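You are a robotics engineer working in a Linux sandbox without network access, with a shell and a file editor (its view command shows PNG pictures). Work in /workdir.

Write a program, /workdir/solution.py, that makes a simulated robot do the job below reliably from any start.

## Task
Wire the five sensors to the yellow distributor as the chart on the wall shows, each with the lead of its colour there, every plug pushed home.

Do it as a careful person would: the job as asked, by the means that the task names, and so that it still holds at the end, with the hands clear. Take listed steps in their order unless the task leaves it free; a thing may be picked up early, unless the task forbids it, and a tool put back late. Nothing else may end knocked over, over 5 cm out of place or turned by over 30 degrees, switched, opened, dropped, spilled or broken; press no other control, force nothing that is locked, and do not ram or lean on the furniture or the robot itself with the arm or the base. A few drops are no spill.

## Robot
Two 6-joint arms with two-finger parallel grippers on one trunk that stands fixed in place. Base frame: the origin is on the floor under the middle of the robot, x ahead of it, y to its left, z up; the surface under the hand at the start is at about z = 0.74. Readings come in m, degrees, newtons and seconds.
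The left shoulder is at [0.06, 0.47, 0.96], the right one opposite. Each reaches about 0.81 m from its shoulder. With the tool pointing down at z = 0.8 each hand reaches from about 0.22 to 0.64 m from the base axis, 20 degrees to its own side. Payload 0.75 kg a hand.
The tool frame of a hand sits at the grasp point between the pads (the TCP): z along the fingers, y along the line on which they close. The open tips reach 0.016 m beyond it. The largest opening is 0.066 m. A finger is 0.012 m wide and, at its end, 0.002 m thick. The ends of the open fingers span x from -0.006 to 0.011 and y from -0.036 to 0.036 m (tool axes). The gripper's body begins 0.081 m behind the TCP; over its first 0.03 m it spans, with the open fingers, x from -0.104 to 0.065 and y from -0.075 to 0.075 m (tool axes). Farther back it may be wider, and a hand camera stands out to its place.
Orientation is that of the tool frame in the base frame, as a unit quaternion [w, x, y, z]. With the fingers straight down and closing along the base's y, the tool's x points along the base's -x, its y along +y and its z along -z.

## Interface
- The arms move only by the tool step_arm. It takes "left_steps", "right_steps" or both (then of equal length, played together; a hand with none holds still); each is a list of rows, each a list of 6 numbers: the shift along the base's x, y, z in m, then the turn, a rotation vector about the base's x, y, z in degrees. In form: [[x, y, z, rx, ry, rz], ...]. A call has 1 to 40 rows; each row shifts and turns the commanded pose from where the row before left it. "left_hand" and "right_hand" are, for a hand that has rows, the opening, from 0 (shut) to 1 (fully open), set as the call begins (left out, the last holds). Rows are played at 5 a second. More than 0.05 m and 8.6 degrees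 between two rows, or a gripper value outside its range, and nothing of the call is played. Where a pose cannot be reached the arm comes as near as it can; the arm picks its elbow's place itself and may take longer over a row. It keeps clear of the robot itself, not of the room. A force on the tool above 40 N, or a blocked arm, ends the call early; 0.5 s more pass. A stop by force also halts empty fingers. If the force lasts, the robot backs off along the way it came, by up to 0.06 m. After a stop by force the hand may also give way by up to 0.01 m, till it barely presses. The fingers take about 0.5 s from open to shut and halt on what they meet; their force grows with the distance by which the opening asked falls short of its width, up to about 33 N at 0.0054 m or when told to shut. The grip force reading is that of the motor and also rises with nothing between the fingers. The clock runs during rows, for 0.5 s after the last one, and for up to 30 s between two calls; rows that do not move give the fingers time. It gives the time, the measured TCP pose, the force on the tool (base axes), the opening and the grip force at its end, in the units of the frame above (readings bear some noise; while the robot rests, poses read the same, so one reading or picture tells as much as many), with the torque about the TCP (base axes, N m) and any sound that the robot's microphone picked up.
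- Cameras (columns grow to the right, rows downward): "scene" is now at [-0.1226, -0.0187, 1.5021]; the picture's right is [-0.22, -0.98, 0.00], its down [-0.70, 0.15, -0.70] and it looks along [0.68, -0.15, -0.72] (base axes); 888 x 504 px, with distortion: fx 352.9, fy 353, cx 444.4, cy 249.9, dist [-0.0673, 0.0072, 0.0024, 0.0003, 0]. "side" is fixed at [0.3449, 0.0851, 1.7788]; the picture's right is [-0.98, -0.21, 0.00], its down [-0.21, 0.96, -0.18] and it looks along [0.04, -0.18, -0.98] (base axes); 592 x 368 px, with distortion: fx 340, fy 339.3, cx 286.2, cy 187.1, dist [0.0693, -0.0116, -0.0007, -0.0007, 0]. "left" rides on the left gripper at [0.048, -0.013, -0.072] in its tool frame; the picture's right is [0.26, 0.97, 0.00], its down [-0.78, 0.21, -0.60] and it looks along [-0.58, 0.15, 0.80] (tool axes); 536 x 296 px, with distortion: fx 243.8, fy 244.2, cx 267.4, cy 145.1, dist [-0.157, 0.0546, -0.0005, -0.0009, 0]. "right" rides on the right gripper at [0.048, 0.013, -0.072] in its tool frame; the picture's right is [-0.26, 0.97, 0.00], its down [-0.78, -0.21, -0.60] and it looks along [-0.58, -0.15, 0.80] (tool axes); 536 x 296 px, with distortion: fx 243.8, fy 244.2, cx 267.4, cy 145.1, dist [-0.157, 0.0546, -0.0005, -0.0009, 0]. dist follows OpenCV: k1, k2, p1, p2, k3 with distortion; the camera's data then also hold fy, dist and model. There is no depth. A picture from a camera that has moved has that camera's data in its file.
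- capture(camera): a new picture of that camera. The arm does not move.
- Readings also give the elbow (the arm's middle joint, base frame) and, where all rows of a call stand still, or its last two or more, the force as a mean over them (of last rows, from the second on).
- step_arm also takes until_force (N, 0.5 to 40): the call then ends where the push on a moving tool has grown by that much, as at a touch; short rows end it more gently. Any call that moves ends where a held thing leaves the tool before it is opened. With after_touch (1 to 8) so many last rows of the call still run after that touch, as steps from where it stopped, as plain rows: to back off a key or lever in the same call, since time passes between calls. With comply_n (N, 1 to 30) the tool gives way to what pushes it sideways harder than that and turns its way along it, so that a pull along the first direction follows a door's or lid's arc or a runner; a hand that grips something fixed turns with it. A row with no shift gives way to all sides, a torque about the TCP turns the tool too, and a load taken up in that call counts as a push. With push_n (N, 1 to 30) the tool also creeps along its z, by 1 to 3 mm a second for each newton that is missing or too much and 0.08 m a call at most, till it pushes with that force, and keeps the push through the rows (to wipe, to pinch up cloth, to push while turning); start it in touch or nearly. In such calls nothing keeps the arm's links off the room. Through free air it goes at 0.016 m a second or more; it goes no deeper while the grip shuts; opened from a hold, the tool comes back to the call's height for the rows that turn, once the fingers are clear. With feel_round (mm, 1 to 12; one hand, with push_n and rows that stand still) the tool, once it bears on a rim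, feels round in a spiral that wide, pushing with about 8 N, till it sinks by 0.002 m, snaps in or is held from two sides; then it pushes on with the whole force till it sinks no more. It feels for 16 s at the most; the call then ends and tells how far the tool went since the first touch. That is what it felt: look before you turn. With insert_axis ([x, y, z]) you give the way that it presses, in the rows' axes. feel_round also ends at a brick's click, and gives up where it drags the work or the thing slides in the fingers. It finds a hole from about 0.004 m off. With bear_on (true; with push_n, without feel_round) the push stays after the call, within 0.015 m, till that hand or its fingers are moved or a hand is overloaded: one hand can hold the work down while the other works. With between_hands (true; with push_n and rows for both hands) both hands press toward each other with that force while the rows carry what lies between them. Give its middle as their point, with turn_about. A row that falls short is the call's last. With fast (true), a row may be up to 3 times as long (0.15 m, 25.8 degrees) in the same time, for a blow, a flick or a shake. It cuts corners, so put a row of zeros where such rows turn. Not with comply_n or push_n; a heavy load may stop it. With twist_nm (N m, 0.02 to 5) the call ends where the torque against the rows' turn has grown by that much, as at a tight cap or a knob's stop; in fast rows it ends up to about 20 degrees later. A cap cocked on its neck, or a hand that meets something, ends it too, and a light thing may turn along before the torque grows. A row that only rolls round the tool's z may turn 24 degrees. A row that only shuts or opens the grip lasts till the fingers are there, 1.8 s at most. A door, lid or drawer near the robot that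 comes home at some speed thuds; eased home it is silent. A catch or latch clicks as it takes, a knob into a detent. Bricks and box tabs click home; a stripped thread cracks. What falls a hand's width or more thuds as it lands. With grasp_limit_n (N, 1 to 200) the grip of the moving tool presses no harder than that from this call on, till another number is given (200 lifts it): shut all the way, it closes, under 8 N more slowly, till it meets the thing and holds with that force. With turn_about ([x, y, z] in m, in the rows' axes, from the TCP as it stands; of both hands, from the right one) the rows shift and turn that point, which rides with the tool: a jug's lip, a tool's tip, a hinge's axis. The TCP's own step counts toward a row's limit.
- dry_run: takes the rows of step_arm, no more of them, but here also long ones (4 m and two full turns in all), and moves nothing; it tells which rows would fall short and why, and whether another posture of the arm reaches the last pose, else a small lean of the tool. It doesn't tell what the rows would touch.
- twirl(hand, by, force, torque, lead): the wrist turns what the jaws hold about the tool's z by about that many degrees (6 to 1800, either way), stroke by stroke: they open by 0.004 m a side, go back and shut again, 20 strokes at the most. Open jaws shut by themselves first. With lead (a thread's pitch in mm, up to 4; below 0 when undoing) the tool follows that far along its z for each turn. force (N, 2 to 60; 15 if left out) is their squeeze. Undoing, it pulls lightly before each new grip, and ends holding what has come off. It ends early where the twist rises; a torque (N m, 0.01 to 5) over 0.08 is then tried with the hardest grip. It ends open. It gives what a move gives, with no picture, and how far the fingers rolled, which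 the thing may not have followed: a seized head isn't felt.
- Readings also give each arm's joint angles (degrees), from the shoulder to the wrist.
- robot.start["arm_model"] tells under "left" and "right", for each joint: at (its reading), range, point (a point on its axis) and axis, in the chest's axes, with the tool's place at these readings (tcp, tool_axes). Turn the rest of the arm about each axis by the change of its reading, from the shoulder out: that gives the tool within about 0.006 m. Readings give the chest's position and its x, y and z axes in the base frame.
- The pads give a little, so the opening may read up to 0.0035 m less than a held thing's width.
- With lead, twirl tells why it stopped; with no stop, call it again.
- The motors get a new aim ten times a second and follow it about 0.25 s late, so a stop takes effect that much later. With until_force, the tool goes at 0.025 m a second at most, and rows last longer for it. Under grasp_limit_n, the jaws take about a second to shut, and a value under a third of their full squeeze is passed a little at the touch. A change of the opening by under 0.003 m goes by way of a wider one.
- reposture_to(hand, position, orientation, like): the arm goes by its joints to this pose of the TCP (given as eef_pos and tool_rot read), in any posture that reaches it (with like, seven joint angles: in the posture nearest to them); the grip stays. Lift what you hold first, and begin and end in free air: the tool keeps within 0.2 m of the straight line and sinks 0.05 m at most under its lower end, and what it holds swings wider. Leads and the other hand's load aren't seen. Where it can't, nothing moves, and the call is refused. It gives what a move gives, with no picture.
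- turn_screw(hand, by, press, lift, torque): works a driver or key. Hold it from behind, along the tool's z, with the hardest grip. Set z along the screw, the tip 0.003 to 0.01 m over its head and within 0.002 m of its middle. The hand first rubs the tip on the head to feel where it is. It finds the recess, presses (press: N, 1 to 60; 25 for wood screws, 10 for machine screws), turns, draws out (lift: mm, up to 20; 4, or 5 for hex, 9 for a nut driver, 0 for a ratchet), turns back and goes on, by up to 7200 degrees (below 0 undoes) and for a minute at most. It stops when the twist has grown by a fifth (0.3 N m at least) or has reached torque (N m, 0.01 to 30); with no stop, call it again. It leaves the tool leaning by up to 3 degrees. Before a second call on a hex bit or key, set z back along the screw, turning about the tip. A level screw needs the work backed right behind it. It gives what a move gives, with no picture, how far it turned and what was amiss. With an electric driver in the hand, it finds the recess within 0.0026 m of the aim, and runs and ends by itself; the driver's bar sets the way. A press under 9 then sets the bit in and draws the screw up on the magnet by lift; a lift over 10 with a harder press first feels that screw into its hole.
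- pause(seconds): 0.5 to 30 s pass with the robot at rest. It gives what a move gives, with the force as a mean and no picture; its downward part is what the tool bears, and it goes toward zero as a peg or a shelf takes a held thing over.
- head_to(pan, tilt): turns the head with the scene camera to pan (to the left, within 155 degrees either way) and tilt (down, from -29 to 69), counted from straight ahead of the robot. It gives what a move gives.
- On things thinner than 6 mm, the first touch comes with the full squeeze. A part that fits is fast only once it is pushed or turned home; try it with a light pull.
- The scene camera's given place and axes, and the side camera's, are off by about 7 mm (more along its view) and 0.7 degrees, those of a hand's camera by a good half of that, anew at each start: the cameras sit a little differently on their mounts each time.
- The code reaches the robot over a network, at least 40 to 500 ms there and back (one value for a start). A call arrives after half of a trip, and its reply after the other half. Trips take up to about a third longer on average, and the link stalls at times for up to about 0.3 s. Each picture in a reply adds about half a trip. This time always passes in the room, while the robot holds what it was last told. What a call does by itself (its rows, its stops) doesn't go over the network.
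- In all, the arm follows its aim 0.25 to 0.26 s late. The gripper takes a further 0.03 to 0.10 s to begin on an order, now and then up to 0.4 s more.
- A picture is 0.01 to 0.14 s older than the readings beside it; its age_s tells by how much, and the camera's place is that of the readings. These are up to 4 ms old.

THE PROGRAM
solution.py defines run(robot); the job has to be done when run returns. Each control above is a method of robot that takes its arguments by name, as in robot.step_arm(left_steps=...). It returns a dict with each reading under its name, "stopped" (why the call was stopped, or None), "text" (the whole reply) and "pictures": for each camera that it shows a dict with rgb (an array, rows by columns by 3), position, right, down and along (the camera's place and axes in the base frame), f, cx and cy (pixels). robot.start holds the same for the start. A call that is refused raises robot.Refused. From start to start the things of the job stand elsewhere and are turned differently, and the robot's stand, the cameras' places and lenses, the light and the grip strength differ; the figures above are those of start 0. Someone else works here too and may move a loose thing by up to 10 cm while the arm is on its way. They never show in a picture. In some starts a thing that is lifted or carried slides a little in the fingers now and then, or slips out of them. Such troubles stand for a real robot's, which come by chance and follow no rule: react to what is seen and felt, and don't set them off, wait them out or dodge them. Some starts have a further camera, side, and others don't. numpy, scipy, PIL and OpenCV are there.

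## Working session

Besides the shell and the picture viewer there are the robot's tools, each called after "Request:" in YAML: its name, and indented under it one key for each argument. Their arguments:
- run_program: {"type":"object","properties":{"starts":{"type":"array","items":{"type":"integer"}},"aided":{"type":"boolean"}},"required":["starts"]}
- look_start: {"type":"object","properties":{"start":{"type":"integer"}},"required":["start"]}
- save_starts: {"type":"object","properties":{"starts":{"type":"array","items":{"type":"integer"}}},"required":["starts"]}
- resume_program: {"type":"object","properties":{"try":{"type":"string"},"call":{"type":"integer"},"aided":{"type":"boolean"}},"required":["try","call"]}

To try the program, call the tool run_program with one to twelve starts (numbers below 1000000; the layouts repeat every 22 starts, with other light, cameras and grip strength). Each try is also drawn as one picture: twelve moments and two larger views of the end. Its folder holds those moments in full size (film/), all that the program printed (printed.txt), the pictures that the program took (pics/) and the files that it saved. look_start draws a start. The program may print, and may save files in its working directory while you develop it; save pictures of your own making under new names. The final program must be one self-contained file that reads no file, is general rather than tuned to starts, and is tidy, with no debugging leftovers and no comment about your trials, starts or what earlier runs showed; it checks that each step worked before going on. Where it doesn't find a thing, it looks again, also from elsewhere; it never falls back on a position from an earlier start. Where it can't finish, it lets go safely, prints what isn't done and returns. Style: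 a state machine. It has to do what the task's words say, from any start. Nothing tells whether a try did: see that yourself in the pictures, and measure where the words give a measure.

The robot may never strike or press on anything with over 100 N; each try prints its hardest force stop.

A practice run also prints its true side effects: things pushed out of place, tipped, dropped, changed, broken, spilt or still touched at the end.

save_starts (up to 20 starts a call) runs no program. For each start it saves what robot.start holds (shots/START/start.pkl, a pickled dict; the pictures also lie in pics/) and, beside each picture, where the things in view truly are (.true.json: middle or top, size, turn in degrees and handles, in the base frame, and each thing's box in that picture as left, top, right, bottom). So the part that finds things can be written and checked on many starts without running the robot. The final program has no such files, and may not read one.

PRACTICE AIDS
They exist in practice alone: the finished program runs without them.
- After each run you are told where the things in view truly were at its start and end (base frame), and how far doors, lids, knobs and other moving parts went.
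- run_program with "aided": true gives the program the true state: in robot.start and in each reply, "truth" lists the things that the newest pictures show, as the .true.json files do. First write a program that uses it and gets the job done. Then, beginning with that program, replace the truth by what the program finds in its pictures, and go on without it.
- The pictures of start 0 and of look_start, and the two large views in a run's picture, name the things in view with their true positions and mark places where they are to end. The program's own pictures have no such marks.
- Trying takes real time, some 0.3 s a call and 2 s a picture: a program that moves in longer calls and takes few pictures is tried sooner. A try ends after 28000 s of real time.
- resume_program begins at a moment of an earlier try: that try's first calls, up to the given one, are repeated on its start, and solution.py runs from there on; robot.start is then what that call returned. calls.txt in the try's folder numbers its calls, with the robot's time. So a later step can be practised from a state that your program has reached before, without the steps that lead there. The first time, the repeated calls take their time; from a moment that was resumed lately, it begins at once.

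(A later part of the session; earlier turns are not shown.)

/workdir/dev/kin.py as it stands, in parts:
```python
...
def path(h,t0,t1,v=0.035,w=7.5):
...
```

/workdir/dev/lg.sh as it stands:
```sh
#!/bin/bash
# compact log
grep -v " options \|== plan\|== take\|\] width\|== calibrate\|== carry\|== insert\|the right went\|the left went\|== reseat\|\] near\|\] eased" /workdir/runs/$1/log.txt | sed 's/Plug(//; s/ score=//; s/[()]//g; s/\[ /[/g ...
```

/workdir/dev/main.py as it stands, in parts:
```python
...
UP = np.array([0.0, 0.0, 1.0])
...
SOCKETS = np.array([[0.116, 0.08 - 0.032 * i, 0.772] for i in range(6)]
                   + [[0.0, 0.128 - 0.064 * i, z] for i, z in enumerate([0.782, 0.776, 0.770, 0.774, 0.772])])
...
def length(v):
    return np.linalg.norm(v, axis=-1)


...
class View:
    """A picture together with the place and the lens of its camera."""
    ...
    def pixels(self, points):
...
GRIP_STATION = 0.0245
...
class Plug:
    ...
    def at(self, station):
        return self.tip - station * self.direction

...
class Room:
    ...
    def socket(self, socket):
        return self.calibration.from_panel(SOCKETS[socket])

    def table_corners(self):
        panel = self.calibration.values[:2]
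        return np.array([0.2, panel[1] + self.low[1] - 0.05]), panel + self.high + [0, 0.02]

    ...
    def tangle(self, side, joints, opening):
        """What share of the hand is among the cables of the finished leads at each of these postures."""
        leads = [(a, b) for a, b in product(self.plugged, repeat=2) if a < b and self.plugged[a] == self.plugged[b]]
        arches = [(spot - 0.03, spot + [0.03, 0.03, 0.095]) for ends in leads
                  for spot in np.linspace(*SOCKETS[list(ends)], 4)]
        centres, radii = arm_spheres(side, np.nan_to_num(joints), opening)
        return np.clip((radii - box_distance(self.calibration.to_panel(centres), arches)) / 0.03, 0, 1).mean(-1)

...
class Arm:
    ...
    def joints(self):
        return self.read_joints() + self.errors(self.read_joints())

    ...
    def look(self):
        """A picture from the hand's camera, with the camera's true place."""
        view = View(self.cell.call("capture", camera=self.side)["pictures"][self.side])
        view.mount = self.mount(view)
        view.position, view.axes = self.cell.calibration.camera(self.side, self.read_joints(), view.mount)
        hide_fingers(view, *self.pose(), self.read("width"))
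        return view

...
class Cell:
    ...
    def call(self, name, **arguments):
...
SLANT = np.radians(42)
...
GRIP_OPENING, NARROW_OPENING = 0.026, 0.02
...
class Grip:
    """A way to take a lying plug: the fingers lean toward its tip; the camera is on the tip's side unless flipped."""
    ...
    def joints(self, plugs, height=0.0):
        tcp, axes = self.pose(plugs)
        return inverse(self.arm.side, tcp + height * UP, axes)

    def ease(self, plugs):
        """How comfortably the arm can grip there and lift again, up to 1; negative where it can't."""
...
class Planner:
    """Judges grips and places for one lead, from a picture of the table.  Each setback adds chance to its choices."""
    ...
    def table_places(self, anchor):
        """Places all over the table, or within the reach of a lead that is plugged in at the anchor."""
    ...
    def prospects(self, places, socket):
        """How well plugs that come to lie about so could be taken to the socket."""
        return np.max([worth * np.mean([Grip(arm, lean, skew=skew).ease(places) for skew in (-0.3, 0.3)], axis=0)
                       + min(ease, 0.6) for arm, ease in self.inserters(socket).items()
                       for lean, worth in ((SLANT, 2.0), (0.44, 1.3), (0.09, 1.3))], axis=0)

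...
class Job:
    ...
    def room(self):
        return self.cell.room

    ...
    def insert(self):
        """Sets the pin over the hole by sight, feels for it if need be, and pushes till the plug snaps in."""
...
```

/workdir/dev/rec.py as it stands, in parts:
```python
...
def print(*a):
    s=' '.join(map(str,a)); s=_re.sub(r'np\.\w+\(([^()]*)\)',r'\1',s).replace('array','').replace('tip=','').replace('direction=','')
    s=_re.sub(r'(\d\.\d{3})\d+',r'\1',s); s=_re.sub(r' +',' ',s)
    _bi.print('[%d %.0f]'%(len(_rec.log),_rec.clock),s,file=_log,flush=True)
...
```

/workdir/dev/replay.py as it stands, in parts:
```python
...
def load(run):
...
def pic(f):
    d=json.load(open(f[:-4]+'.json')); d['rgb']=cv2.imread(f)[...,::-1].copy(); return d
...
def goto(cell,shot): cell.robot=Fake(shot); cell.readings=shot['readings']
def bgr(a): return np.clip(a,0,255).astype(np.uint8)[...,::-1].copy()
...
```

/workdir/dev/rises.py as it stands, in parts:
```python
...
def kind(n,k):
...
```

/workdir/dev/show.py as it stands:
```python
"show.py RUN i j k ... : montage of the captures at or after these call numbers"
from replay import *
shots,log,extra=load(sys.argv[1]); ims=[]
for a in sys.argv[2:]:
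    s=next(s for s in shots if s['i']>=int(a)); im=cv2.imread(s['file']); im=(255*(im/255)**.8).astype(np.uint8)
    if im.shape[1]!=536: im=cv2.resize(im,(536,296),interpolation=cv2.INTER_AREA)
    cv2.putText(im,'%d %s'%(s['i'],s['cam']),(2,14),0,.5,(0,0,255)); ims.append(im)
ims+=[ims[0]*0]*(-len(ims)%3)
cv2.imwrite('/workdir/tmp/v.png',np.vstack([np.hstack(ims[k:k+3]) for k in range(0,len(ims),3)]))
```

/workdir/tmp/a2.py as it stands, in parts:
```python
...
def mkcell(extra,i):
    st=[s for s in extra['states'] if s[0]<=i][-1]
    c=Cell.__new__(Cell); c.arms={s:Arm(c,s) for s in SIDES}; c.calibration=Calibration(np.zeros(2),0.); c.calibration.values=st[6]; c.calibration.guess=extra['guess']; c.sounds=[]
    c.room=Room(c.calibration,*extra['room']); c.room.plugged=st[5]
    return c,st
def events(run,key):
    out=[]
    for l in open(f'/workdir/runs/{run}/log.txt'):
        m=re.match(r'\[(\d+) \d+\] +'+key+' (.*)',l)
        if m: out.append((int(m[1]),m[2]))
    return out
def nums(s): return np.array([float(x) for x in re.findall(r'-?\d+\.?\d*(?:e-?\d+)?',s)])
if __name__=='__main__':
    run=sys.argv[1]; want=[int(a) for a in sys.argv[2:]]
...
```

```bash
cd /workdir && export OMP_NUM_THREADS=1 && cat > tmp/q2.py <<'EOF'
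import sys; sys.path.insert(0,'/workdir/tmp')
from a2 import *
import time
run='018_start15'
shots,log,extra=load(run); by={s['i']:s for s in shots}
io,il,col,sock=575,578,'black',10
c,st=mkcell(extra,il); print(st[1:6])
goto(c,by[io]); v=View(pic(by[io]['file'])); v.position[:2]+=(c.calibration.values-c.calibration.guess)[:2]
P=Planner(c,v,col,0)
L,R=c.arms['left'],c.arms['right']
print(c.room.table_corners())
places=P.table_places(None)
t=time.time(); pr=P.prospects(places,sock); print(time.time()-t)
for lean in (SLANT,0.44,0.09,-0.35,-0.66):
  for fl in (False,True):
    g=Grip(L,lean,fl); e=g.ease(places); ok=(e>0.1)&(pr>0.4)
    tg=c.room.tangle('left',g.joints(places[ok]),GRIP_OPENING) if ok.any() else []
    print(round(lean,2),fl,ok.sum())
    for k,t in list(zip(np.flatnonzero(ok),tg))[:12]: print('     ',places[k].at(GRIP_STATION)[:2],round(np.degrees(np.arctan2(*places.direction[k,1::-1]))),round(e[k],2),round(pr[k],2),round(places.score[k],2),round(t,2))
EOF
python tmp/q2.py; python dev/show.py 018_start15 575 522 537
```

```text
('find', 'black', 10, None, {7: 'blue', 0: 'blue', 9: 'grey', 1: 'grey', 2: 'yellow', 6: 'yellow'})
(array([ 0.2 , -0.62]), array([0.54, 0.42]))
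1.2979166507720947
0.73 False 0
0.73 True 0
0.44 False 7
      [ 0.23 -0.08] -160 0.16 1.36 -1.33 0.18
      [ 0.23 -0.05] 180 0.12 1.43 -1.4 0.18
      [ 0.23 -0.02] 160 0.14 1.41 -1.32 0.14
      [ 0.23 -0.02] 180 0.29 1.26 -1.38 0.22
      [0.23 0.01] 160 0.22 1.23 -1.32 0.22
      [0.23 0.01] 180 0.4 0.41 -1.38 0.22
      [0.32 0.13] 60 0.28 0.87 -1.2 0.1
0.44 True 1
      [0.32 0.13] 60 0.28 0.87 -1.2 0.12
0.09 False 2
      [0.29 0.13] 100 1.0 0.64 -1.2 0.1
      [0.32 0.13] 60 1.0 0.87 -1.2 0.01
0.09 True 13
      [ 0.23 -0.08] 180 0.25 1.56 -1.39 0.01
      [ 0.23 -0.08] -160 0.4 1.36 -1.33 0.0
      [ 0.23 -0.05] 160 0.55 1.01 -1.34 0.02
      [ 0.23 -0.05] 180 0.75 1.43 -1.4 0.01
      [ 0.23 -0.02] 160 0.55 1.41 -1.32 0.02
      [ 0.23 -0.02] 180 1.0 1.26 -1.38 0.01
      [ 0.23 -0.02] -160 0.55 0.67 -1.32 0.0
      [0.23 0.01] 160 0.55 1.23 -1.32 0.02
      [0.23 0.01] 180 1.0 0.41 -1.38 0.01
      [0.23 0.01] -160 0.55 0.42 -1.32 0.0
      [0.23 0.04] 180 1.0 0.58 -1.49 0.01
      [0.29 0.13] 100 0.61 0.64 -1.2 0.01
-0.35 False 1
      [0.32 0.13] 60 1.0 0.87 -1.2 0.0
-0.35 True 1
      [0.32 0.13] 60 1.0 0.87 -1.2 0.0
-0.66 False 2
      [0.29 0.13] 100 0.34 0.64 -1.2 0.0
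      [0.32 0.13] 60 1.0 0.87 -1.2 0.0
-0.66 True 2
      [0.29 0.13] 100 0.34 0.64 -1.2 0.0
      [0.32 0.13] 60 1.0 0.87 -1.2 0.0
```

View /workdir/tmp/v.png

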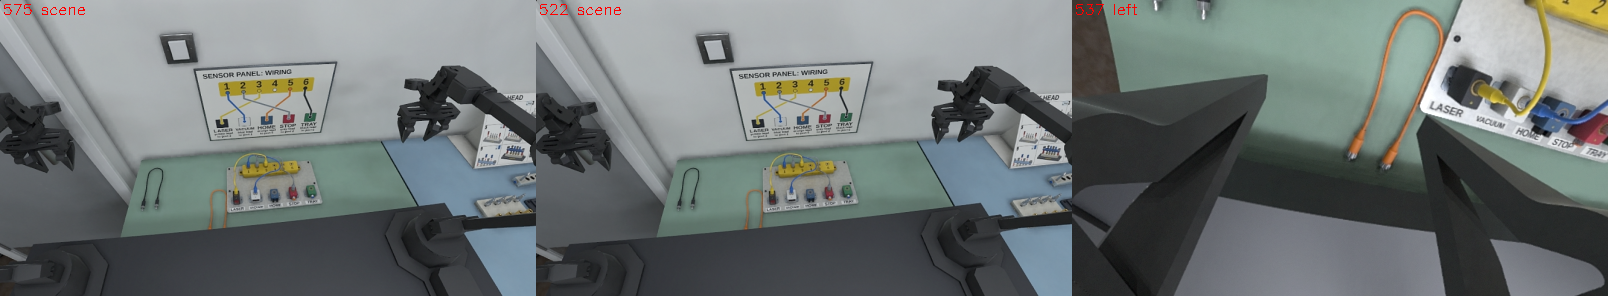

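```bash
cd /workdir && for s in 2 4 5 6 8 9 10 11 13 14 15 16; do echo "=== $s $(grep -m1 '\[7, 7\]\|\[., .\] ' runs/018_start$s/log.txt | cut -c1-40)"; python - <<EOF
import re
out=[]
for l in open('runs/018_start$s/log.txt'):
    m=re.match(r'\[(\d+) \d+\] (.*)',l); t=m[2]
    if t.startswith('== choose'): out.append('\n')
    if t.startswith('take '):
        w=t.replace('[ ','[').split(); out.append(f"{w[1][0].upper()}{w[2].strip('[.')[:3].strip('.')}{'f' if 'True' in t else ''}>{w[-1][:4]}")
    if t.startswith('== release'): out.append('OK%s%s'%(t.split()[2][:3],t.split()[3]))
    if t.startswith('Setback'): out.append('!'+t[9:40])
    if t.startswith('== unplug'): out.append('UNPLUG')
    if t.startswith('== reseat'): out.append('r')
print(re.sub(r'(\n )+','\n ',' '.join(out)))
EOF
done
```

```text
=== 2 [52 105] [ 0.375 -0.19 -0. 0.006] [7, 7]

 L42>carr OKblu7 L-20>hand !the fingers don't get round the 
 R-20>hand !the fingers don't get round the 
 L-20f>hand !the blue plug lies awkwardly fo 
 R-37>hand !the fingers don't get round the 
 UNPLUG OKblu7 R42>carr OKblu0 
 R42>carr OKgre9 R25>rese r OKgre1 
 R42>carr OKyel6 R5.1>rese r R5.1>rese r OKyel2 
 L-20>hand R42>carr OKora4 R5.1>rese r OKora8 
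 R42>carr OKbla10 R42>carr OKbla5 
 

=== 4 [51 95] [ 0.426 -0.189 -0. 0.006] [7, 7]

 R25>rese r OKblu7 R25>rese r R42>carr r R5.1>rese r r OKblu0 
 R42>carr OKgre9 R25>rese r OKgre1 
 R42>carr OKyel6 R5.1>rese r R42>carr OKyel2 
 R5.1>rese r R42>carr OKora4 R5.1>rese r R25>rese r OKora8 
 L5.1>hand R5.1>rese r OKbla10 R42>carr OKbla5 
 !the right hand met something. 
 

=== 5 [48 92] [ 0.375 -0.09 -0.001 0.008] [7, 

 L42>carr OKblu7 L25>rese r OKblu0 
 R42>carr OKgre9 R42>carr OKgre1 
 R5.1>rese r OKyel6 R5.1>rese r L25f>hand R5.1>rese r R42>carr !the yellow plug lies awkwardly  
 L25f>hand !the fingers missed the yellow p 
 UNPLUG OKyel6 R5.1>rese r OKyel2 
 L42>carr OKora8 R5.1>rese r OKora4 
 L25>hand R5.1>rese r OKbla10 R5.1>rese r OKbla5 
 

=== 6 [48 98] [ 0.372 -0.139 -0.001 0.004] [7,

 L42>carr OKblu7 R42>carr OKblu0 
 R42>carr OKgre9 R42>carr OKgre1 
 R42>carr OKyel6 R5.1>rese r OKyel2 
 R5.1>rese r OKora4 R5.1>rese r R42>carr !the orange plug lies awkwardly  
 R5.1>rese !the orange plug is not where it 
 R5.1>rese !the orange plug is not where it 
 UNPLUG OKora4 R5.1>rese r R5.1>rese r OKora8 
 L25>hand R5.1>rese r OKbla10 R25>rese r R42>carr OKbla5 
 

=== 8 [51 104] [ 0.423 -0.089 0.001 0.005] [7,

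 L42>carr OKblu7 R25>rese r R25>rese r OKblu0 
 R42>carr OKgre9 R25>rese r OKgre1 
 R42>carr OKyel6 R-20>hand R5.1>rese r !the right hand found nothing to 
 R5.1>rese r !the right hand found nothing to 
 R42>carr OKyel2 
 L5.1>rese r OKora8 R5.1>rese r R42>carr OKora4 
 L25>hand R5.1>rese r OKbla10 R25>rese r OKbla5 
 

=== 9 [54 112] [ 0.422 -0.089 -0.001 0.002] [7

 L42>carr OKblu7 R42>carr r !the right hand found nothing to 
 R42>carr !the blue plug is not where it w 
 R-20f>hand !the blue plug is not where it w 
 L5.1>rese r OKblu0 
 R42>carr OKgre9 R42>carr OKgre1 
 R42>carr OKyel6 R5.1>rese r OKyel2 
 L42>carr OKora8 R42>carr OKora4 
 L25>hand R5.1>rese r OKbla10 R5.1>rese r OKbla5 
 

=== 10 [51 104] [ 0.323 -0.038 -0.001 -0.002] [

 L42>carr OKblu0 L-37>hand L5.1>rese r L42>carr OKblu7 
 R42>carr OKgre9 R25>rese r R25>rese r OKgre1 
 R42>carr OKyel6 L42>carr OKyel2 
 L42>carr OKora4 R5.1>rese r OKora8 
 L42>carr OKbla10 R5.1>rese r R42>carr OKbla5 
 

=== 11 [48 96] [ 0.369 -0.036 -0. 0.009] [7, 7]

 L42>carr OKblu7 L5.1>rese r OKblu0 
 R42>carr r OKgre1 L5.1>rese r L-37f>hand L5.1>rese r L-20>hand !the grey plug is not where it w 
 UNPLUG !the right arm was stopped on it 
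 R42>carr OKgre9 R42>carr !the grey plug lies awkwardly fo 
 R42>carr r r R42>carr r R25>rese !the grey plug lies awkwardly fo 
 UNPLUG OKgre9 R42>carr OKgre1 
 R42>carr OKblu7 L5.1>rese r OKblu0 
 R42>carr OKyel6 R5.1>rese r
=== 13 [48 96] [ 0.315 -0.088 -0. 0.003] [7, 7]

 L42>carr OKblu7 L5.1>rese r OKblu0 
 R42>carr OKgre9 R42>carr OKgre1 
 R42>carr OKyel2 R5.1>rese r R25>rese r R42>carr OKyel6 
 L5.1f>hand R25>rese r OKora4 R5.1>rese r R5.1>rese r R42>carr OKora8 
 L5.1>hand R25>rese r R42>carr OKbla10 R5.1>rese r OKbla5 
 

=== 14 [48 88] [ 0.418 -0.192 -0.001 -0.008] [7

 L42>carr OKblu7 R5.1>rese r OKblu0 
 R25>rese r OKgre9 R42>carr OKgre1 
 R42>carr OKyel6 R5.1>rese r OKyel2 
 L25>hand R5.1>rese r OKora4 R-37f>hand R5.1>rese r OKora8 
 L5.1>hand R5.1>rese r OKbla10 R42>carr OKbla5 
 

=== 15 [48 97] [ 0.322 -0.089 -0.001 -0.001] [7

 L42>carr OKblu7 L5.1>rese r L25>rese r OKblu0 
 R42>carr OKgre9 R25>rese r R25>rese r OKgre1 
 R42>carr OKyel2 L5.1>rese r L25>rese r r L5.1>rese r L5.1>rese r OKyel6 
 !no plug of the orange lead is f 
 !no plug of the orange lead is f 
 !no plug of the orange lead is f 
 !no plug of the black lead is fo 
 !no plug of the black lead is fo 
 !no plug of the black lead is fo
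=== 16 [51 100] [ 0.373 0.005 -0.001 -0.013] [7

 L42>carr OKblu0 L25>rese r !the left hand found nothing to  
 L5.1>rese r !the left hand found nothing to  
 L5.1>rese r L5.1>rese r OKblu7 
 R42>carr OKgre1 UNPLUG r OKgre1 UNPLUG OKgre1 L5.1>rese r OKgre9 
 R42>carr OKyel6 L5.1>rese r r L25>rese r L5.1>rese r L5.1>rese !the yellow plug is not where it 
 UNPLUG OKyel6 L42>carr !the yellow plug lies awkwardly 
```

```bash
cd /workdir && export OMP_NUM_THREADS=1 && dev/lg.sh 018_start9 200 | awk -F'[][ ]' '$2>=385 && $2<=403'; echo; dev/lg.sh 018_start9 200 | awk -F'[][ ]' '$2>=501' ; cat tmp/p2.py
```

```text
[387 875] grip error [0.476 -0.596 -3.055] 1.695 -3.054
[388 877] carry 75.0 1.0 0.002 [-27.143 -8.433 -2.039 11.191 -23.094 -144.735]
[390 885] hover [21.272 1.501 29.55 ] [0.72 0.022 0.694] 1.577 75.0
[392 888] low look [0.44 0.325 -0.229] [4 7] [-1.478 -0.573 -0.455] 1.864
[396 896]  depth [-0.087 0.046 -1.855]
[397 914]  depth [-1.602 -0.747 -7.671]
[399 918]  depth [-0.635 0.433 -8.796]
[399 918] == release orange 4 
[400 920]  > heard: snap
[402 925]  truth [[0.419, -0.09, 0.783], -111.0, 1, [0.533, -0.138, 0.789], 109.0, 5]
[402 925]  LOOSE [9, 16, 3, 4, 17, 5]
[402 925] == choose orange 4 wall 1112 cpu 36

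[501 1159]  truth [[0.419, -0.218, 0.785], -90.0, 1, [0.535, -0.169, 0.786], 38.0, 2]
[501 1159]  LOOSE [9, 16, 3, 4, 17, 4]
[501 1159] == choose black 5 wall 1374 cpu 46
[501 1159] == inspect black 5 
[524 1200]  standing [0.422 -0.025] 3 -0.600 1.572 0.0
[524 1200]  standing [0.538 -0.008] 4 0.199 1.430 0.0
[524 1200]  standing [0.422 -0.152] 4 2.199 1.340 0.441
[524 1200]  standing [0.538 -0.04 ] 5 -1.0 1.160 0.378
[524 1200]  standing [0.422 0.039] 2 0.0 1.638 0.289
[524 1200]  standing [0.538 -0.072] 4 -1.0 1.418 0.192
[524 1200]  standing [0.422 -0.088] 4 -0.200 1.436 0.365
[524 1200]  standing [0.539 -0.136] 4 3.799 1.405 0.194
[524 1200]  standing [0.422 -0.216] 5 -0.200 2.015 0.437
[524 1200]  standing [0.539 -0.168] 2 7.799 1.618 0.322
[524 1200] doubtful [9, 4, 5] [7, 0, 9, 1, 6, 2, 8, 4, 10, 5]
[524 1200]  LOOSE [9, 16, 3, 4, 17, 4]
[524 1200] == press black 5 
[524 1200] standing right [75. 85.]
[529 1214] standing seen 0.117 [0.189 -0.017 2.338] 1.614
[533 1221] standing grip [-0.519 -0.582 -1.644]
[535 1226] pressed 0.377
[538 1233]  LOOSE [9, 16, 3, 4, 17, 4]
[538 1233] == press black 5 
[538 1233] standing right [85. 60.]
[545 1245] standing seen -4.264 [1.623 -0.937 -0.315] 0.914
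[549 1253] standing grip [-2.6 2.04 -5.067]
[551 1258] pressed 1.587
[554 1265]  LOOSE [9, 16, 2, 4, 16, 4]
[554 1265] == press orange 4 
[554 1265] standing right [65. -25.]
[558 1273] standing seen -0.465 [-0.079 -0.169 3.21 ] 1.481
[562 1281] standing grip [0.223 -0.286 0.036]
[564 1285] pressed 2.731
[567 1293]  LOOSE [4, 16, 4]
[567 1293] == press grey 9 
[567 1293]  LOOSE [4, 16, 4]
[567 1293] == choose grey 9 wall 1521 cpu 49
[567 1293] == inspect grey 9 
[590 1334]  standing [0.422 -0.025] 3 -0.600 1.549 0.0
[590 1334]  standing [0.538 -0.008] 4 -0.400 1.423 0.0
[590 1334]  standing [0.538 -0.04 ] 5 -0.8 1.163 0.300
[590 1334]  standing [0.422 0.039] 2 0.399 1.622 0.415
[590 1334]  standing [0.538 -0.072] 4 -1.0 1.433 0.267
[590 1334]  standing [0.422 -0.088] 4 -0.400 1.464 0.350
[590 1334]  standing [0.422 -0.216] 5 -0.200 1.967 0.459
[590 1334]  standing [0.539 -0.168] 2 0.399 1.685 0.299
[590 1334]  standing [0.539 -0.136] 4 3.199 1.405 0.185
[590 1334]  standing [0.422 -0.152] 4 -0.200 1.408 0.370
[590 1334] doubtful [4] [7, 0, 1, 6, 2, 8, 10, 5, 4, 9]
[590 1334]  LOOSE [4, 16, 4]
[590 1334] == press grey 9 
[590 1334] standing right [75. 75.]
[597 1351] standing seen -0.163 [0.681 -0.182 3.76 ] 1.484
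[601 1358] standing grip [-0.768 -1.1 -2.939]
[603 1363] pressed 1.434
[606 1370]  LOOSE [4, 16, 2]
[606 1370] == press orange 4 
[606 1370]  LOOSE [4, 16, 2]
[606 1370] == choose orange 4 wall 1594 cpu 52
[606 1370] == inspect orange 4 
[629 1411]  standing [0.422 -0.025] 3 0.199 1.565 0.0
[629 1411]  standing [0.538 -0.008] 4 0.199 1.424 0.0
[629 1411]  standing [0.538 -0.04 ] 5 -1.0 1.171 0.360
[629 1411]  standing [0.422 0.039] 2 0.399 1.618 0.338
[629 1411]  standing [0.538 -0.072] 4 -1.0 1.431 0.201
[629 1411]  standing [0.422 -0.088] 4 -0.200 1.459 0.391
[629 1411]  standing [0.422 -0.216] 5 -0.200 1.965 0.409
[629 1411]  standing [0.539 -0.168] 2 0.599 1.736 0.254
[629 1411]  standing [0.422 -0.152] 4 -0.200 1.393 0.375
[629 1411]  standing [0.539 -0.136] 4 3.0 1.406 0.078
[629 1411] doubtful [4] [7, 0, 1, 6, 2, 8, 10, 5, 9, 4]
[629 1411]  LOOSE [4, 16, 2]
[629 1411] == press orange 4 
[629 1411] standing right [65. -20.]
[633 1421] standing seen 0.087 [-0.08 -0.22 1.849] 1.378
[637 1429] standing grip [1.299 -0.401 -0.807]
[639 1433] pressed 2.116
[642 1440]  LOOSE [4, 17, 3]
[642 1440] == press orange 4 
[642 1440]  LOOSE [4, 17, 3]
[642 1440] == choose orange 4 wall 1666 cpu 54
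[642 1440] == inspect orange 4 
[665 1481]  standing [0.422 -0.025] 3 -0.600 1.569 0.0
[665 1481]  standing [0.538 -0.008] 4 0.0 1.461 0.0
[665 1481]  standing [0.538 -0.04 ] 5 -1.0 1.170 0.363
[665 1481]  standing [0.422 0.039] 2 0.0 1.640 0.356
[665 1481]  standing [0.538 -0.072] 4 -1.0 1.446 0.224
[665 1481]  standing [0.422 -0.088] 4 -0.400 1.467 0.408
[665 1481]  standing [0.422 -0.216] 5 -0.200 1.980 0.445
[665 1481]  standing [0.539 -0.168] 2 1.0 1.714 0.323
[665 1481]  standing [0.422 -0.152] 4 0.199 1.409 0.378
[665 1481]  standing [0.539 -0.136] 4 3.999 1.386 0.113
[665 1481] doubtful [4] [7, 0, 1, 6, 2, 8, 10, 5, 9, 4]
[665 1481]  LOOSE [4, 17, 3]
[666 1487] Not done: a plug of the orange lead is not seen to be all the way in.
[666 1487] END
[666 1487] wall 1697 cpu 56
import sys; sys.path.insert(0,'/workdir/tmp'); sys.path.insert(0,'/workdir/dev')
from a2 import *
from rises import kind
for a in sys.argv[1:]:
    s,i0=a.split('/'); i0=int(i0); run=s if '_' in s else '016_start'+s
    log,extra=pickle.load(open(f'/workdir/runs/{run}/log.pkl','rb')); S=extra['states']; c,_=mkcell(extra,1e9)
    j=[q for q in range(len(S)) if S[q][0]==i0 and S[q][1]=='insert'][0]; st=S[j]; print(a,st[2:5],[e[1][-50:] for e in events(run,'hover') if e[0]>i0][0])
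    for i in range(i0,S[j+1][0]):
        n,k,r=log[i]; kd=kind(n,k)
        if kd in('touch','feel8','feel18','push'):
            side='left' if 'left_steps' in k else 'right'; c.readings=r; tcp,ax=c.arms[side].pose()
            ps=[x for x in r.get('truth') or [] if x['name']==st[2]+' plug' and length(np.array(x['centre'])-c.room.socket(st[3])-0.015*UP)<0.02]
            print('  ',i+1,kd,[(round((p['centre'][2]-SOCKETS[st[3],2])*1e3),p.get('tilt'),p.get('yaw')) for p in ps],(tcp-c.room.socket(st[3]))*1e3,'tilt %.0f'%np.degrees(np.arccos(-ax[2,2])),r[side+'_contact_force'],r.get('heard'),[l[-95:] for l in r['text'].split('\n') if 'felt' in l or 'went' in l][:1])
```

```bash
cd /workdir && export OMP_NUM_THREADS=1 && cat > tmp/z.py <<'EOF'
"zoomed views of a socket: z.py RUN socket call..."
import sys; sys.path.insert(0,'/workdir/tmp')
from a2 import *
def zoom(run,sock,calls,half=0.04,S=320):
    shots,log,extra=load(run); ims=[]
    for a in calls:
        s=next(s for s in shots if s['i']>=int(a)); c,st=mkcell(extra,s['i']); goto(c,s)
        if s['cam']=='scene': continue
        v=c.arms[s['cam']].look(); p=c.room.socket(sock)+0.012*UP; cc=v.pixels(p); k=S/2/(half*v.focal[0]/length(p-v.position))
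        A=np.array([[k,0,S/2-k*cc[0]],[0,k,S/2-k*cc[1]]]); im=cv2.warpAffine(bgr(255*(v.image/255)**0.8),A,(S,S),flags=cv2.INTER_CUBIC)
        cv2.putText(im,'%s %d'%(run[-2:],s['i']),(2,14),0,.5,(0,0,255)); ims.append(im)
    return ims
if __name__=='__main__':
    ims=[]
    for a in sys.argv[1:]:
        run,sock,calls=a.split('/'); ims+=zoom(run,int(sock),calls.split(','))
    ims+=[ims[0]*0]*(-len(ims)%5)
    cv2.imwrite('/workdir/tmp/v.png',np.vstack([np.hstack(ims[k:k+5]) for k in range(0,len(ims),5)]))
EOF
dev/lg.sh 018_start10 200 | grep -A3 "== press"| grep -v "^--" | grep "seen\|pressed\|standing [rl]" | head -40; python tmp/z.py 018_start9/4/392,545,597,633,648 018_start10/2/484,508,530,546,548
```

```text
[479 1009] standing right [75. 80.]
[484 1022] standing seen -0.555 [0.296 -0.052 1.39 ] 1.541
[490 1035] standing right [85. -40.]
[494 1044] standing seen 0.305 [0.09 0.107 3.266] 1.385
[503 1062] standing right [75. 35.]
[508 1071] standing seen 1.175 [0.252 -0.36 4.3 ] 1.219
[514 1084] standing left [75. -80.]
[520 1098] standing seen 1.269 [0.383 0.067 1.696] 1.122
[526 1110] standing left [85. -10.]
[533 1123] standing seen -3.736 [-0.086 -0.487 1.093] 1.103
[542 1140] standing left [65. -55.]
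[547 1149] standing seen -0.087 [0.235 0.165 1.417] 1.360
[576 1197] standing left [85. -5.]
[584 1218] standing seen -2.012 [-0.029 -0.327 -2.362] 0.816
[593 1235] standing right [75. 40.]
[601 1253] standing seen 0.318 [-0.018 0.022 -0.101] 0.967
[632 1308] standing right [75. 50.]
[636 1318] standing seen 0.730 [-1.774 1.489 2.097] 0.877
[645 1337] standing left [75. -80.]
[651 1350] standing seen 1.058 [0.491 0.087 0.811] 1.127
[660 1368] standing right [85. -70.]
[665 1379] standing seen 0.783 [0.772 0.281 0.915] 1.442
[694 1430] standing right [85. -60.]
[698 1440] standing seen -1.690 [-0.322 -0.186 1.32 ] 1.431
```

View /workdir/tmp/v.png

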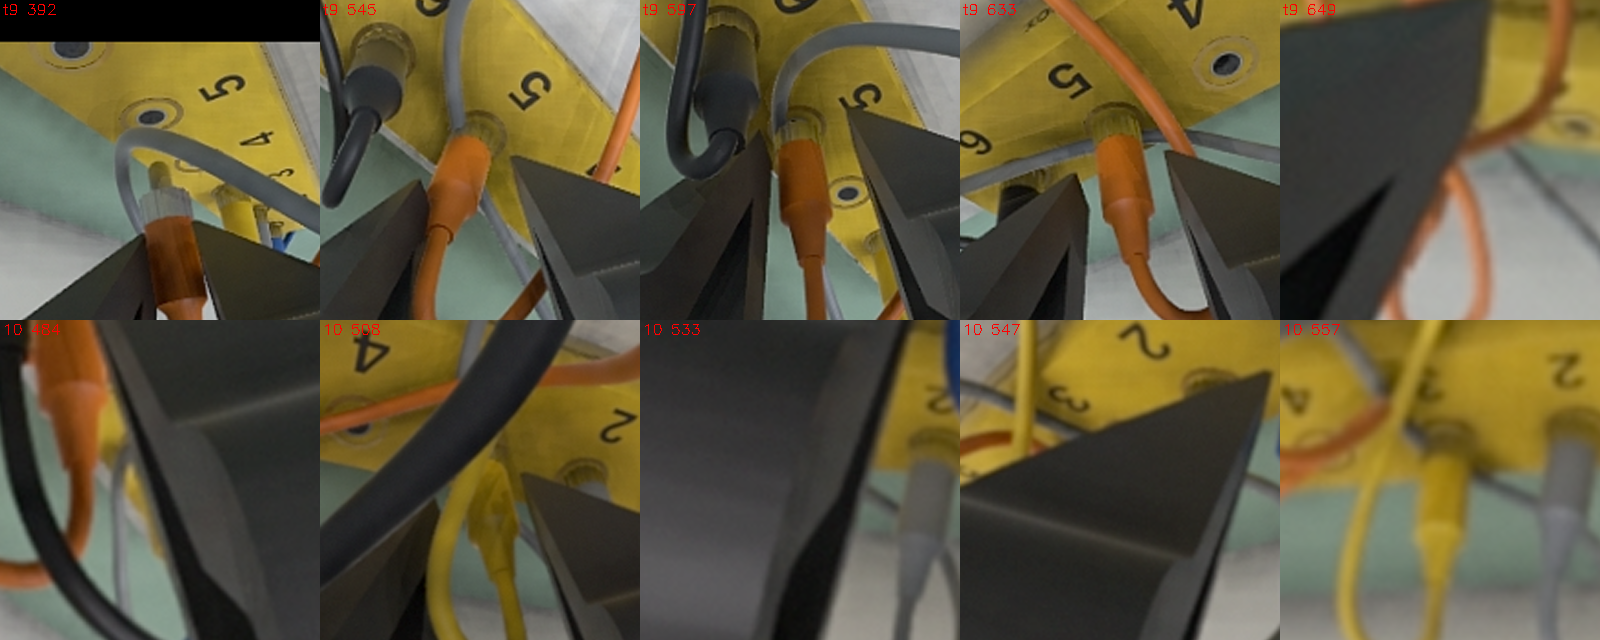

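```bash
cd /workdir && export OMP_NUM_THREADS=1 && cat > tmp/q3.py <<'EOF'
import sys,glob; sys.path.insert(0,'/workdir/tmp'); sys.path.insert(0,'/workdir/dev')
from a2 import *
from rises import kind
for d in sorted(glob.glob(f'/workdir/runs/{sys.argv[1]}_start*')):
    run=d.split('/')[-1]
    log,extra=pickle.load(open(f'/workdir/runs/{run}/log.pkl','rb')); S=extra['states']; c,_=mkcell(extra,1e9)
    dep=events(run,'depth')
    for j,st in enumerate(S[:-2]):
        if st[1]!='insert': continue
        out=[]; end=S[j+2][0] if S[j+1][1]=='release' else S[j+1][0]
        for i in range(st[0],end):
            n,k,r=log[i]; kd=kind(n,k)
            ps=[x for x in r.get('truth') or [] if x['name']==st[2]+' plug' and length(np.array(x['centre'])-c.room.socket(st[3])-0.015*UP)<0.02]
            h=round((ps[0]['centre'][2]-SOCKETS[st[3],2])*1e3) if ps else '?'
            snap='*' if 'snap' in str(r.get('heard')) else ''
            if kd in('touch','feel8','feel18','push'): out.append(f"{kd[0]}{k.get('push_n','')}:{h}{snap}")
            elif i>=S[j+1][0] and (snap or i==end-1): out.append(f"rel:{h}{snap}")
        ds=[round(nums(e[1])[2],1) for e in dep if st[0]<e[0]<=S[j+1][0]]
        if len(sys.argv)<3 or any('26' in o for o in out) or not out or not out[-1].startswith(('rel:13','rel:14')): print(run[9:],st[0],st[2][:3],st[3],' '.join(out),[float(x) for x in ds],S[j+1][1])
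EOF
python tmp/q3.py 018
```

```text
10 92 blu 0 t:20 f18:13* p16:13 rel:13 [-3.3, -10.6, -11.2] release
10 160 blu 7 t:20 f18:14* p16:14 rel:14 [-3.7, -10.4, -11.3] release
10 191 gre 9 t:19 f18:13* p16:13 rel:13 [-4.5, -10.2, -10.5] release
10 243 gre 1 t:20 f8:15* p16:14 rel:14 [-2.7, -8.2, -10.0] release
10 276 yel 6 t:22 f8:14* p16:14 rel:14 [-1.4, -9.8, -10.3] release
10 301 yel 2 t:22 f8:16 p16:16 p26:16 rel:17 [-1.1, -8.5, -10.8] release
10 333 ora 4 t:20 f18:13* p16:14 rel:14 [-3.1, -10.7, -11.2] release
10 368 ora 8 t:22 f8:13* p16:13 rel:13 [-0.7, -9.2, -9.5] release
10 396 bla 10 t:23 f8:15 p16:14* rel:15 [-0.4, -8.4, -10.3] release
10 444 bla 5 t:21 f8:15 p16:13* rel:14 [-2.3, -8.3, -10.5] release
11 89 blu 7 t:22 f8:16 p16:13* rel:13 [-1.6, -8.1, -11.0] release
11 126 blu 0 t:22 f8:13* p16:14 rel:14 [-1.2, -10.8, -11.6] release
11 156 gre 1 t:23 f8:16 p16:16 p26:15 [0.2, -7.5, -12.6] reseat
11 186 gre 1 t:20 f8:14* p16:14 rel:15 [-2.5, -8.8, -10.0] release
11 385 gre 9 t:27 f8:14* p16:13 rel:13 [3.0, -10.0, -11.2] release
11 431 gre 1  [] reseat
11 441 gre 1 t:22 f8:22 p16:22 p26:? [-1.3, -3.8, -18.0] reseat
11 481 gre 1 t:22 f8:22 [1.6, -2.3] reseat
11 531 gre 9 t:19 f18:13* p16:14 rel:14 [-4.2, -10.0, -10.8] release
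11 559 gre 1 t:20 f8:15 p16:14* rel:15 [-1.6, -8.8, -10.4] release
11 595 blu 7 t:20 f18:13* p16:13 rel:13 [-3.3, -10.0, -10.5] release
11 629 blu 0 t:20 f8:15* p16:14 rel:14 [-2.8, -8.7, -10.6] release
11 661 yel 6 t:21 f8:14* p16:14 rel:14 [-2.0, -9.9, -10.7] release
13 89 blu 7 t:22 f8:14* p16:14 rel:14 [-1.5, -10.1, -10.8] release
13 121 blu 0 t:22 f8:17 p16:14* rel:14 [-0.8, -6.2, -10.7] release
13 153 gre 9 t:22 f8:14* p16:13 rel:13 [-1.9, -9.7, -10.7] release
13 181 gre 1 t:22 f8:17 p16:17 p26:15 t:20 f8:14* p16:13 rel:13 [-0.0, -5.9, -10.8, -2.7, -8.8, -10.4] release
13 231 yel 2 t:22 f8:14* p16:13 rel:14 [-0.6, -8.5, -9.4] release
13 299 yel 6 t:22 f8:15 p16:13* rel:13 [-0.6, -6.9, -9.6] release
13 362 ora 4 t:19 f18:15 p16:15 p26:14* rel:16 [-4.4, -9.4, -12.6] release
13 435 ora 8 t:20 f8:14* p16:13 rel:13 [-2.8, -9.2, -10.5] release
13 505 bla 10 t:20 f18:13* p16:13 rel:13 [-3.2, -10.5, -10.8] release
13 537 bla 5 t:20 f18:13* p16:14 rel:14 [-3.7, -10.6, -11.4] release
14 88 blu 7 t:27 f8:14* p16:14 rel:15 [3.8, -9.7, -10.4] release
14 124 blu 0 t:20 f18:13* p16:14 rel:14 [-3.6, -11.1, -11.8] release
14 161 gre 9 t:19 f18:13* p16:14 rel:14 [-4.0, -10.5, -11.6] release
14 192 gre 1 t:20 f18:14* p16:14 rel:14 [-3.0, -9.8, -11.0] release
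14 220 yel 6 t:20 f8:15* p16:13 rel:13 [-2.8, -8.4, -10.4] release
14 254 yel 2 t:21 f8:14* p16:14 rel:14 [-2.0, -10.2, -11.1] release
14 316 ora 4 t:21 f8:14* p16:13 rel:13 [-2.2, -9.1, -10.5] release
14 372 ora 8 t:19 f18:13* p16:13 rel:13 [-4.3, -10.2, -11.0] release
14 433 bla 10 t:20 f18:14* p16:14 rel:14 [-3.2, -10.3, -11.2] release
14 456 bla 5 t:19 f18:13* p16:13 rel:13 [-3.3, -9.6, -10.6] release
15 90 blu 7 t:20 f18:14* p16:14 rel:15 [-3.1, -10.3, -11.0] release
15 146 blu 0 t:20 f8:13* p16:13 rel:14 [-2.9, -10.1, -10.6] release
15 178 gre 9 t:19 f18:13* p16:13 rel:13 [-3.9, -10.2, -10.5] release
15 235 gre 1 t:22 f8:14* p16:14 rel:14 [-1.4, -9.3, -10.7] release
15 269 yel 2 t:20 f8:14* p16:13 rel:13 [-2.7, -9.4, -10.1] release
15 332 yel 6  [] reseat
15 395 yel 6 t:19 f18:14* p16:14 t:21 f8:15 p16:14* rel:14 [-5.1, -11.4, -12.1, -2.5, -9.8, -12.0] release
16 92 blu 0 t:21 f18:13* p16:13 rel:13 [-3.0, -10.7, -11.1] release
16 217 blu 7 t:19 f18:13* p16:13 rel:13 [-4.3, -10.2, -10.5] release
16 248 gre 1 t:22 f8:14* p16:14 rel:14 [-0.4, -9.1, -10.0] release
16 311 gre 1  [] reseat
16 324 gre 1 t:22 f8:15 p16:14* rel:14 [-0.2, -8.2, -9.8] release
16 378 gre 1 t:20 f8:13* p16:13 rel:13 [-2.7, -9.8, -10.2] release
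16 411 gre 9 t:20 f18:14* p16:14 rel:14 [-3.5, -10.3, -10.8] release
16 442 yel 6 t:22 f8:14* p16:14 rel:14 [-0.5, -9.1, -9.8] release
16 477 yel 2 t:23 f8:20 p16:18 p26:17 [1.7, -2.6, -6.9] reseat
16 582 yel 6 t:19 f18:13* p16:13 rel:14 [-5.0, -10.8, -11.3] release
2 93 blu 7 t:22 f8:13* p16:14 rel:14 [-0.8, -10.4, -10.9] release
2 204 blu 7 t:20 f18:13* p16:13 rel:13 [-3.2, -10.3, -10.7] release
2 230 blu 0 t:20 f18:13* p16:13 rel:13 [-3.6, -11.0, -11.6] release
2 261 gre 9 t:19 f18:13* p16:13 rel:13 [-4.3, -9.8, -10.9] release
2 295 gre 1 t:22 f8:18 p16:17 p26:15 t:20 f8:15* p16:14 rel:14 [0.2, -5.8, -12.1, -2.2, -7.6, -9.7] release
2 340 yel 6 t:21 f8:15* p16:13 rel:13 [-2.1, -9.2, -10.8] release
2 401 yel 2 t:23 f8:18 p16:13* rel:13 [0.6, -5.4, -9.9] release
2 468 ora 4 t:20 f8:16 p16:16 p26:16 rel:16 [-3.0, -9.8, -13.5] release
2 505 ora 8 t:19 f18:13* p16:13 rel:13 [-4.8, -10.9, -11.8] release
2 537 bla 10 t:19 f18:13* p16:13 rel:13 [-3.8, -10.4, -11.2] release
2 564 bla 5 t:20 f18:13* p16:13 rel:13 [-3.6, -10.7, -11.2] release
4 101 blu 7 t:21 f8:14* p16:14 rel:14 [-2.2, -8.9, -10.2] release
4 151 blu 0 t:20 f18:15 p16:15 p26:14* [-3.3, -9.0, -11.5] reseat
4 200 blu 0  [] reseat
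4 213 blu 0 t:23 f8:14* p16:13 rel:14 [-0.4, -9.5, -10.9] release
4 247 gre 9 t:20 f18:13* p16:13 rel:14 [-3.6, -10.8, -11.6] release
4 278 gre 1 t:22 f8:14* p16:13 rel:14 [-1.0, -8.6, -10.3] release
4 309 yel 6 t:22 f8:14* p16:13 rel:13 [-0.9, -9.0, -10.0] release
4 367 yel 2 t:21 f8:14* p16:13 rel:13 [-1.4, -8.5, -10.1] release
4 422 ora 4 t:20 f18:13* p16:13 rel:13 [-3.8, -10.4, -11.2] release
4 475 ora 8 t:19 f18:13* p16:14 rel:14 [-3.6, -10.1, -10.7] release
4 545 bla 10 t:20 f18:13* p16:14 rel:14 [-3.5, -10.2, -11.0] release
4 572 bla 5 t:19 f18:13* p16:13 rel:13 [-4.5, -10.2, -11.2] release
5 89 blu 7 t:22 f8:14* p16:13 rel:13 [-1.4, -10.1, -10.6] release
5 124 blu 0 t:21 f8:13* p16:13 rel:13 [-2.3, -9.8, -10.3] release
5 156 gre 9 t:22 f8:14* p16:13 rel:13 [-1.9, -9.5, -10.6] release
5 184 gre 1 t:21 f8:13* p16:13 rel:13 [-2.2, -10.1, -10.6] release
5 223 yel 6 t:22 f8:17 p16:14* rel:14 [-0.4, -5.9, -9.4] release
5 363 yel 6 t:20 f18:13* p16:13 rel:13 [-3.2, -9.5, -10.3] release
5 403 yel 2 t:22 f8:14* p16:13 rel:13 [-1.5, -10.1, -10.8] release
5 435 ora 8 t:22 f8:13* p16:13 rel:13 [0.0, -9.4, -10.0] release
5 473 ora 4 t:19 f18:13* p16:13 rel:13 [-4.7, -11.0, -11.5] release
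5 539 bla 10 t:19 f18:13* p16:13 rel:13 [-4.3, -10.2, -10.9] release
5 587 bla 5 t:20 f18:13* p16:13 rel:13 [-4.6, -11.2, -11.9] release
6 89 blu 7 t:20 f8:15 p16:13* rel:13 [-2.8, -8.5, -10.7] release
6 115 blu 0 t:23 f8:22 t:20 f18:13* p16:13 rel:13 [-0.2, -0.7, -3.2, -10.2, -10.3] release
6 158 gre 9 t:22 f8:14* p16:13 rel:14 [-1.3, -9.8, -10.5] release
6 179 gre 1 t:22 f8:14* p16:14 rel:14 [-1.3, -8.9, -10.5] release
6 211 yel 6 t:22 f8:14* p16:13 rel:13 [-0.9, -9.6, -10.8] release
6 245 yel 2 t:21 f8:14* p16:13 rel:13 [-1.2, -7.7, -9.6] release
6 284 ora 4 t:20 f8:15* p16:14 rel:14 [-2.5, -8.1, -9.8] release
6 386 ora 4 t:20 f18:14* p16:14 rel:14 [-3.1, -9.7, -10.8] release
6 438 ora 8 t:19 f18:14* p16:14 rel:14 [-4.8, -10.6, -11.3] release
6 500 bla 10 t:18 f18:13* p16:13 rel:13 [-4.5, -9.7, -10.2] release
6 547 bla 5 t:21 f8:14* p16:13 rel:13 [-1.5, -8.6, -10.5] release
8 93 blu 7 t:22 f8:13* p16:13 rel:14 [-1.1, -10.0, -10.6] release
8 159 blu 0 t:21 f8:14* p16:14 rel:14 [-2.3, -9.4, -10.7] release
8 195 gre 9 t:21 f8:15* p16:13 rel:13 [-2.2, -8.9, -10.8] release
8 231 gre 1 t:21 f8:13* p16:13 rel:13 [-1.2, -9.7, -10.5] release
8 263 yel 6 t:24 f8:13* p16:13 rel:13 [-0.4, -10.7, -11.8] release
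8 371 yel 2 t:21 f8:15 p16:14* rel:14 [-1.3, -8.6, -11.2] release
8 417 ora 8 t:22 f8:14* p16:14 rel:14 [-1.3, -9.7, -11.0] release
8 469 ora 4 t:21 f8:14* p16:14 rel:14 [-2.1, -9.2, -10.2] release
8 535 bla 10 t:21 f8:14* p16:13 rel:13 [-2.1, -8.6, -10.4] release
8 573 bla 5 t:20 f8:14* p16:14 rel:14 [-2.3, -8.9, -10.0] release
9 95 blu 7 t:23 f8:13* p16:13 rel:13 [-0.4, -9.6, -10.4] release
9 124 blu 0  [] reseat
9 195 blu 0 t:21 f8:13* p16:14 rel:14 [-2.9, -10.4, -10.9] release
9 226 gre 9 t:19 f18:16 p16:16 p26:15 t:19 f18:15* p16:15 rel:15 [-3.6, -7.0, -8.6, -4.1, -8.1, -9.0] release
9 267 gre 1 t:21 f8:13* p16:13 rel:14 [-2.0, -10.2, -10.8] release
9 295 yel 6 t:22 f8:13* p16:13 rel:13 [-1.5, -10.4, -10.9] release
9 330 yel 2 t:23 f8:13* p16:13 rel:13 [0.4, -8.8, -9.3] release
9 362 ora 8 t:23 f8:17 p16:13* rel:13 [-0.3, -6.0, -10.7] release
9 389 ora 4 t:21 f8:15 p16:15 p26:15 rel:16* rel:17 [-1.9, -7.7, -8.8] release
9 454 bla 10 t:19 f18:13* p16:13 rel:13 [-4.8, -11.0, -11.3] release
9 487 bla 5 t:21 f8:14* p16:14 rel:14 [-1.6, -9.3, -10.3] release
```

```bash
cd /workdir && export OMP_NUM_THREADS=1 && cat > tmp/q4.py <<'EOF'
import sys; sys.path.insert(0,'/workdir/tmp')
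from z import *
ims=[]
for a in sys.argv[1:]:
    s,i0=a.split('/'); i0=int(i0); run=s if '_' in s else '018_start'+s
    log,extra=pickle.load(open(f'/workdir/runs/{run}/log.pkl','rb')); S=extra['states']
    st=[q for q in S if q[0]==i0 and q[1]=='insert'][0]
    d=[e[0] for e in events(run,'depth') if e[0]>i0][0]
    l=[e[0] for e in events(run,'low look') if i0<e[0]<d][-1]
    nxt=[i+1 for i,(n,k,r) in enumerate(log) if i+1>d and n=='capture'][0]
    z=zoom(run,st[3],[l,nxt],0.05)
    ims+=z+[z[0]*0]*(2-len(z))
ims+=[ims[0]*0]*(-len(ims)%6)
cv2.imwrite('/workdir/tmp/v.png',np.vstack([np.hstack(ims[k:k+6]) for k in range(0,len(ims),6)]))
EOF
python tmp/q4.py 11/156 11/441 13/181 13/362 16/477 2/295 2/468 4/151 9/226 10/301 11/481 15/395
```

```text
(no output)
```

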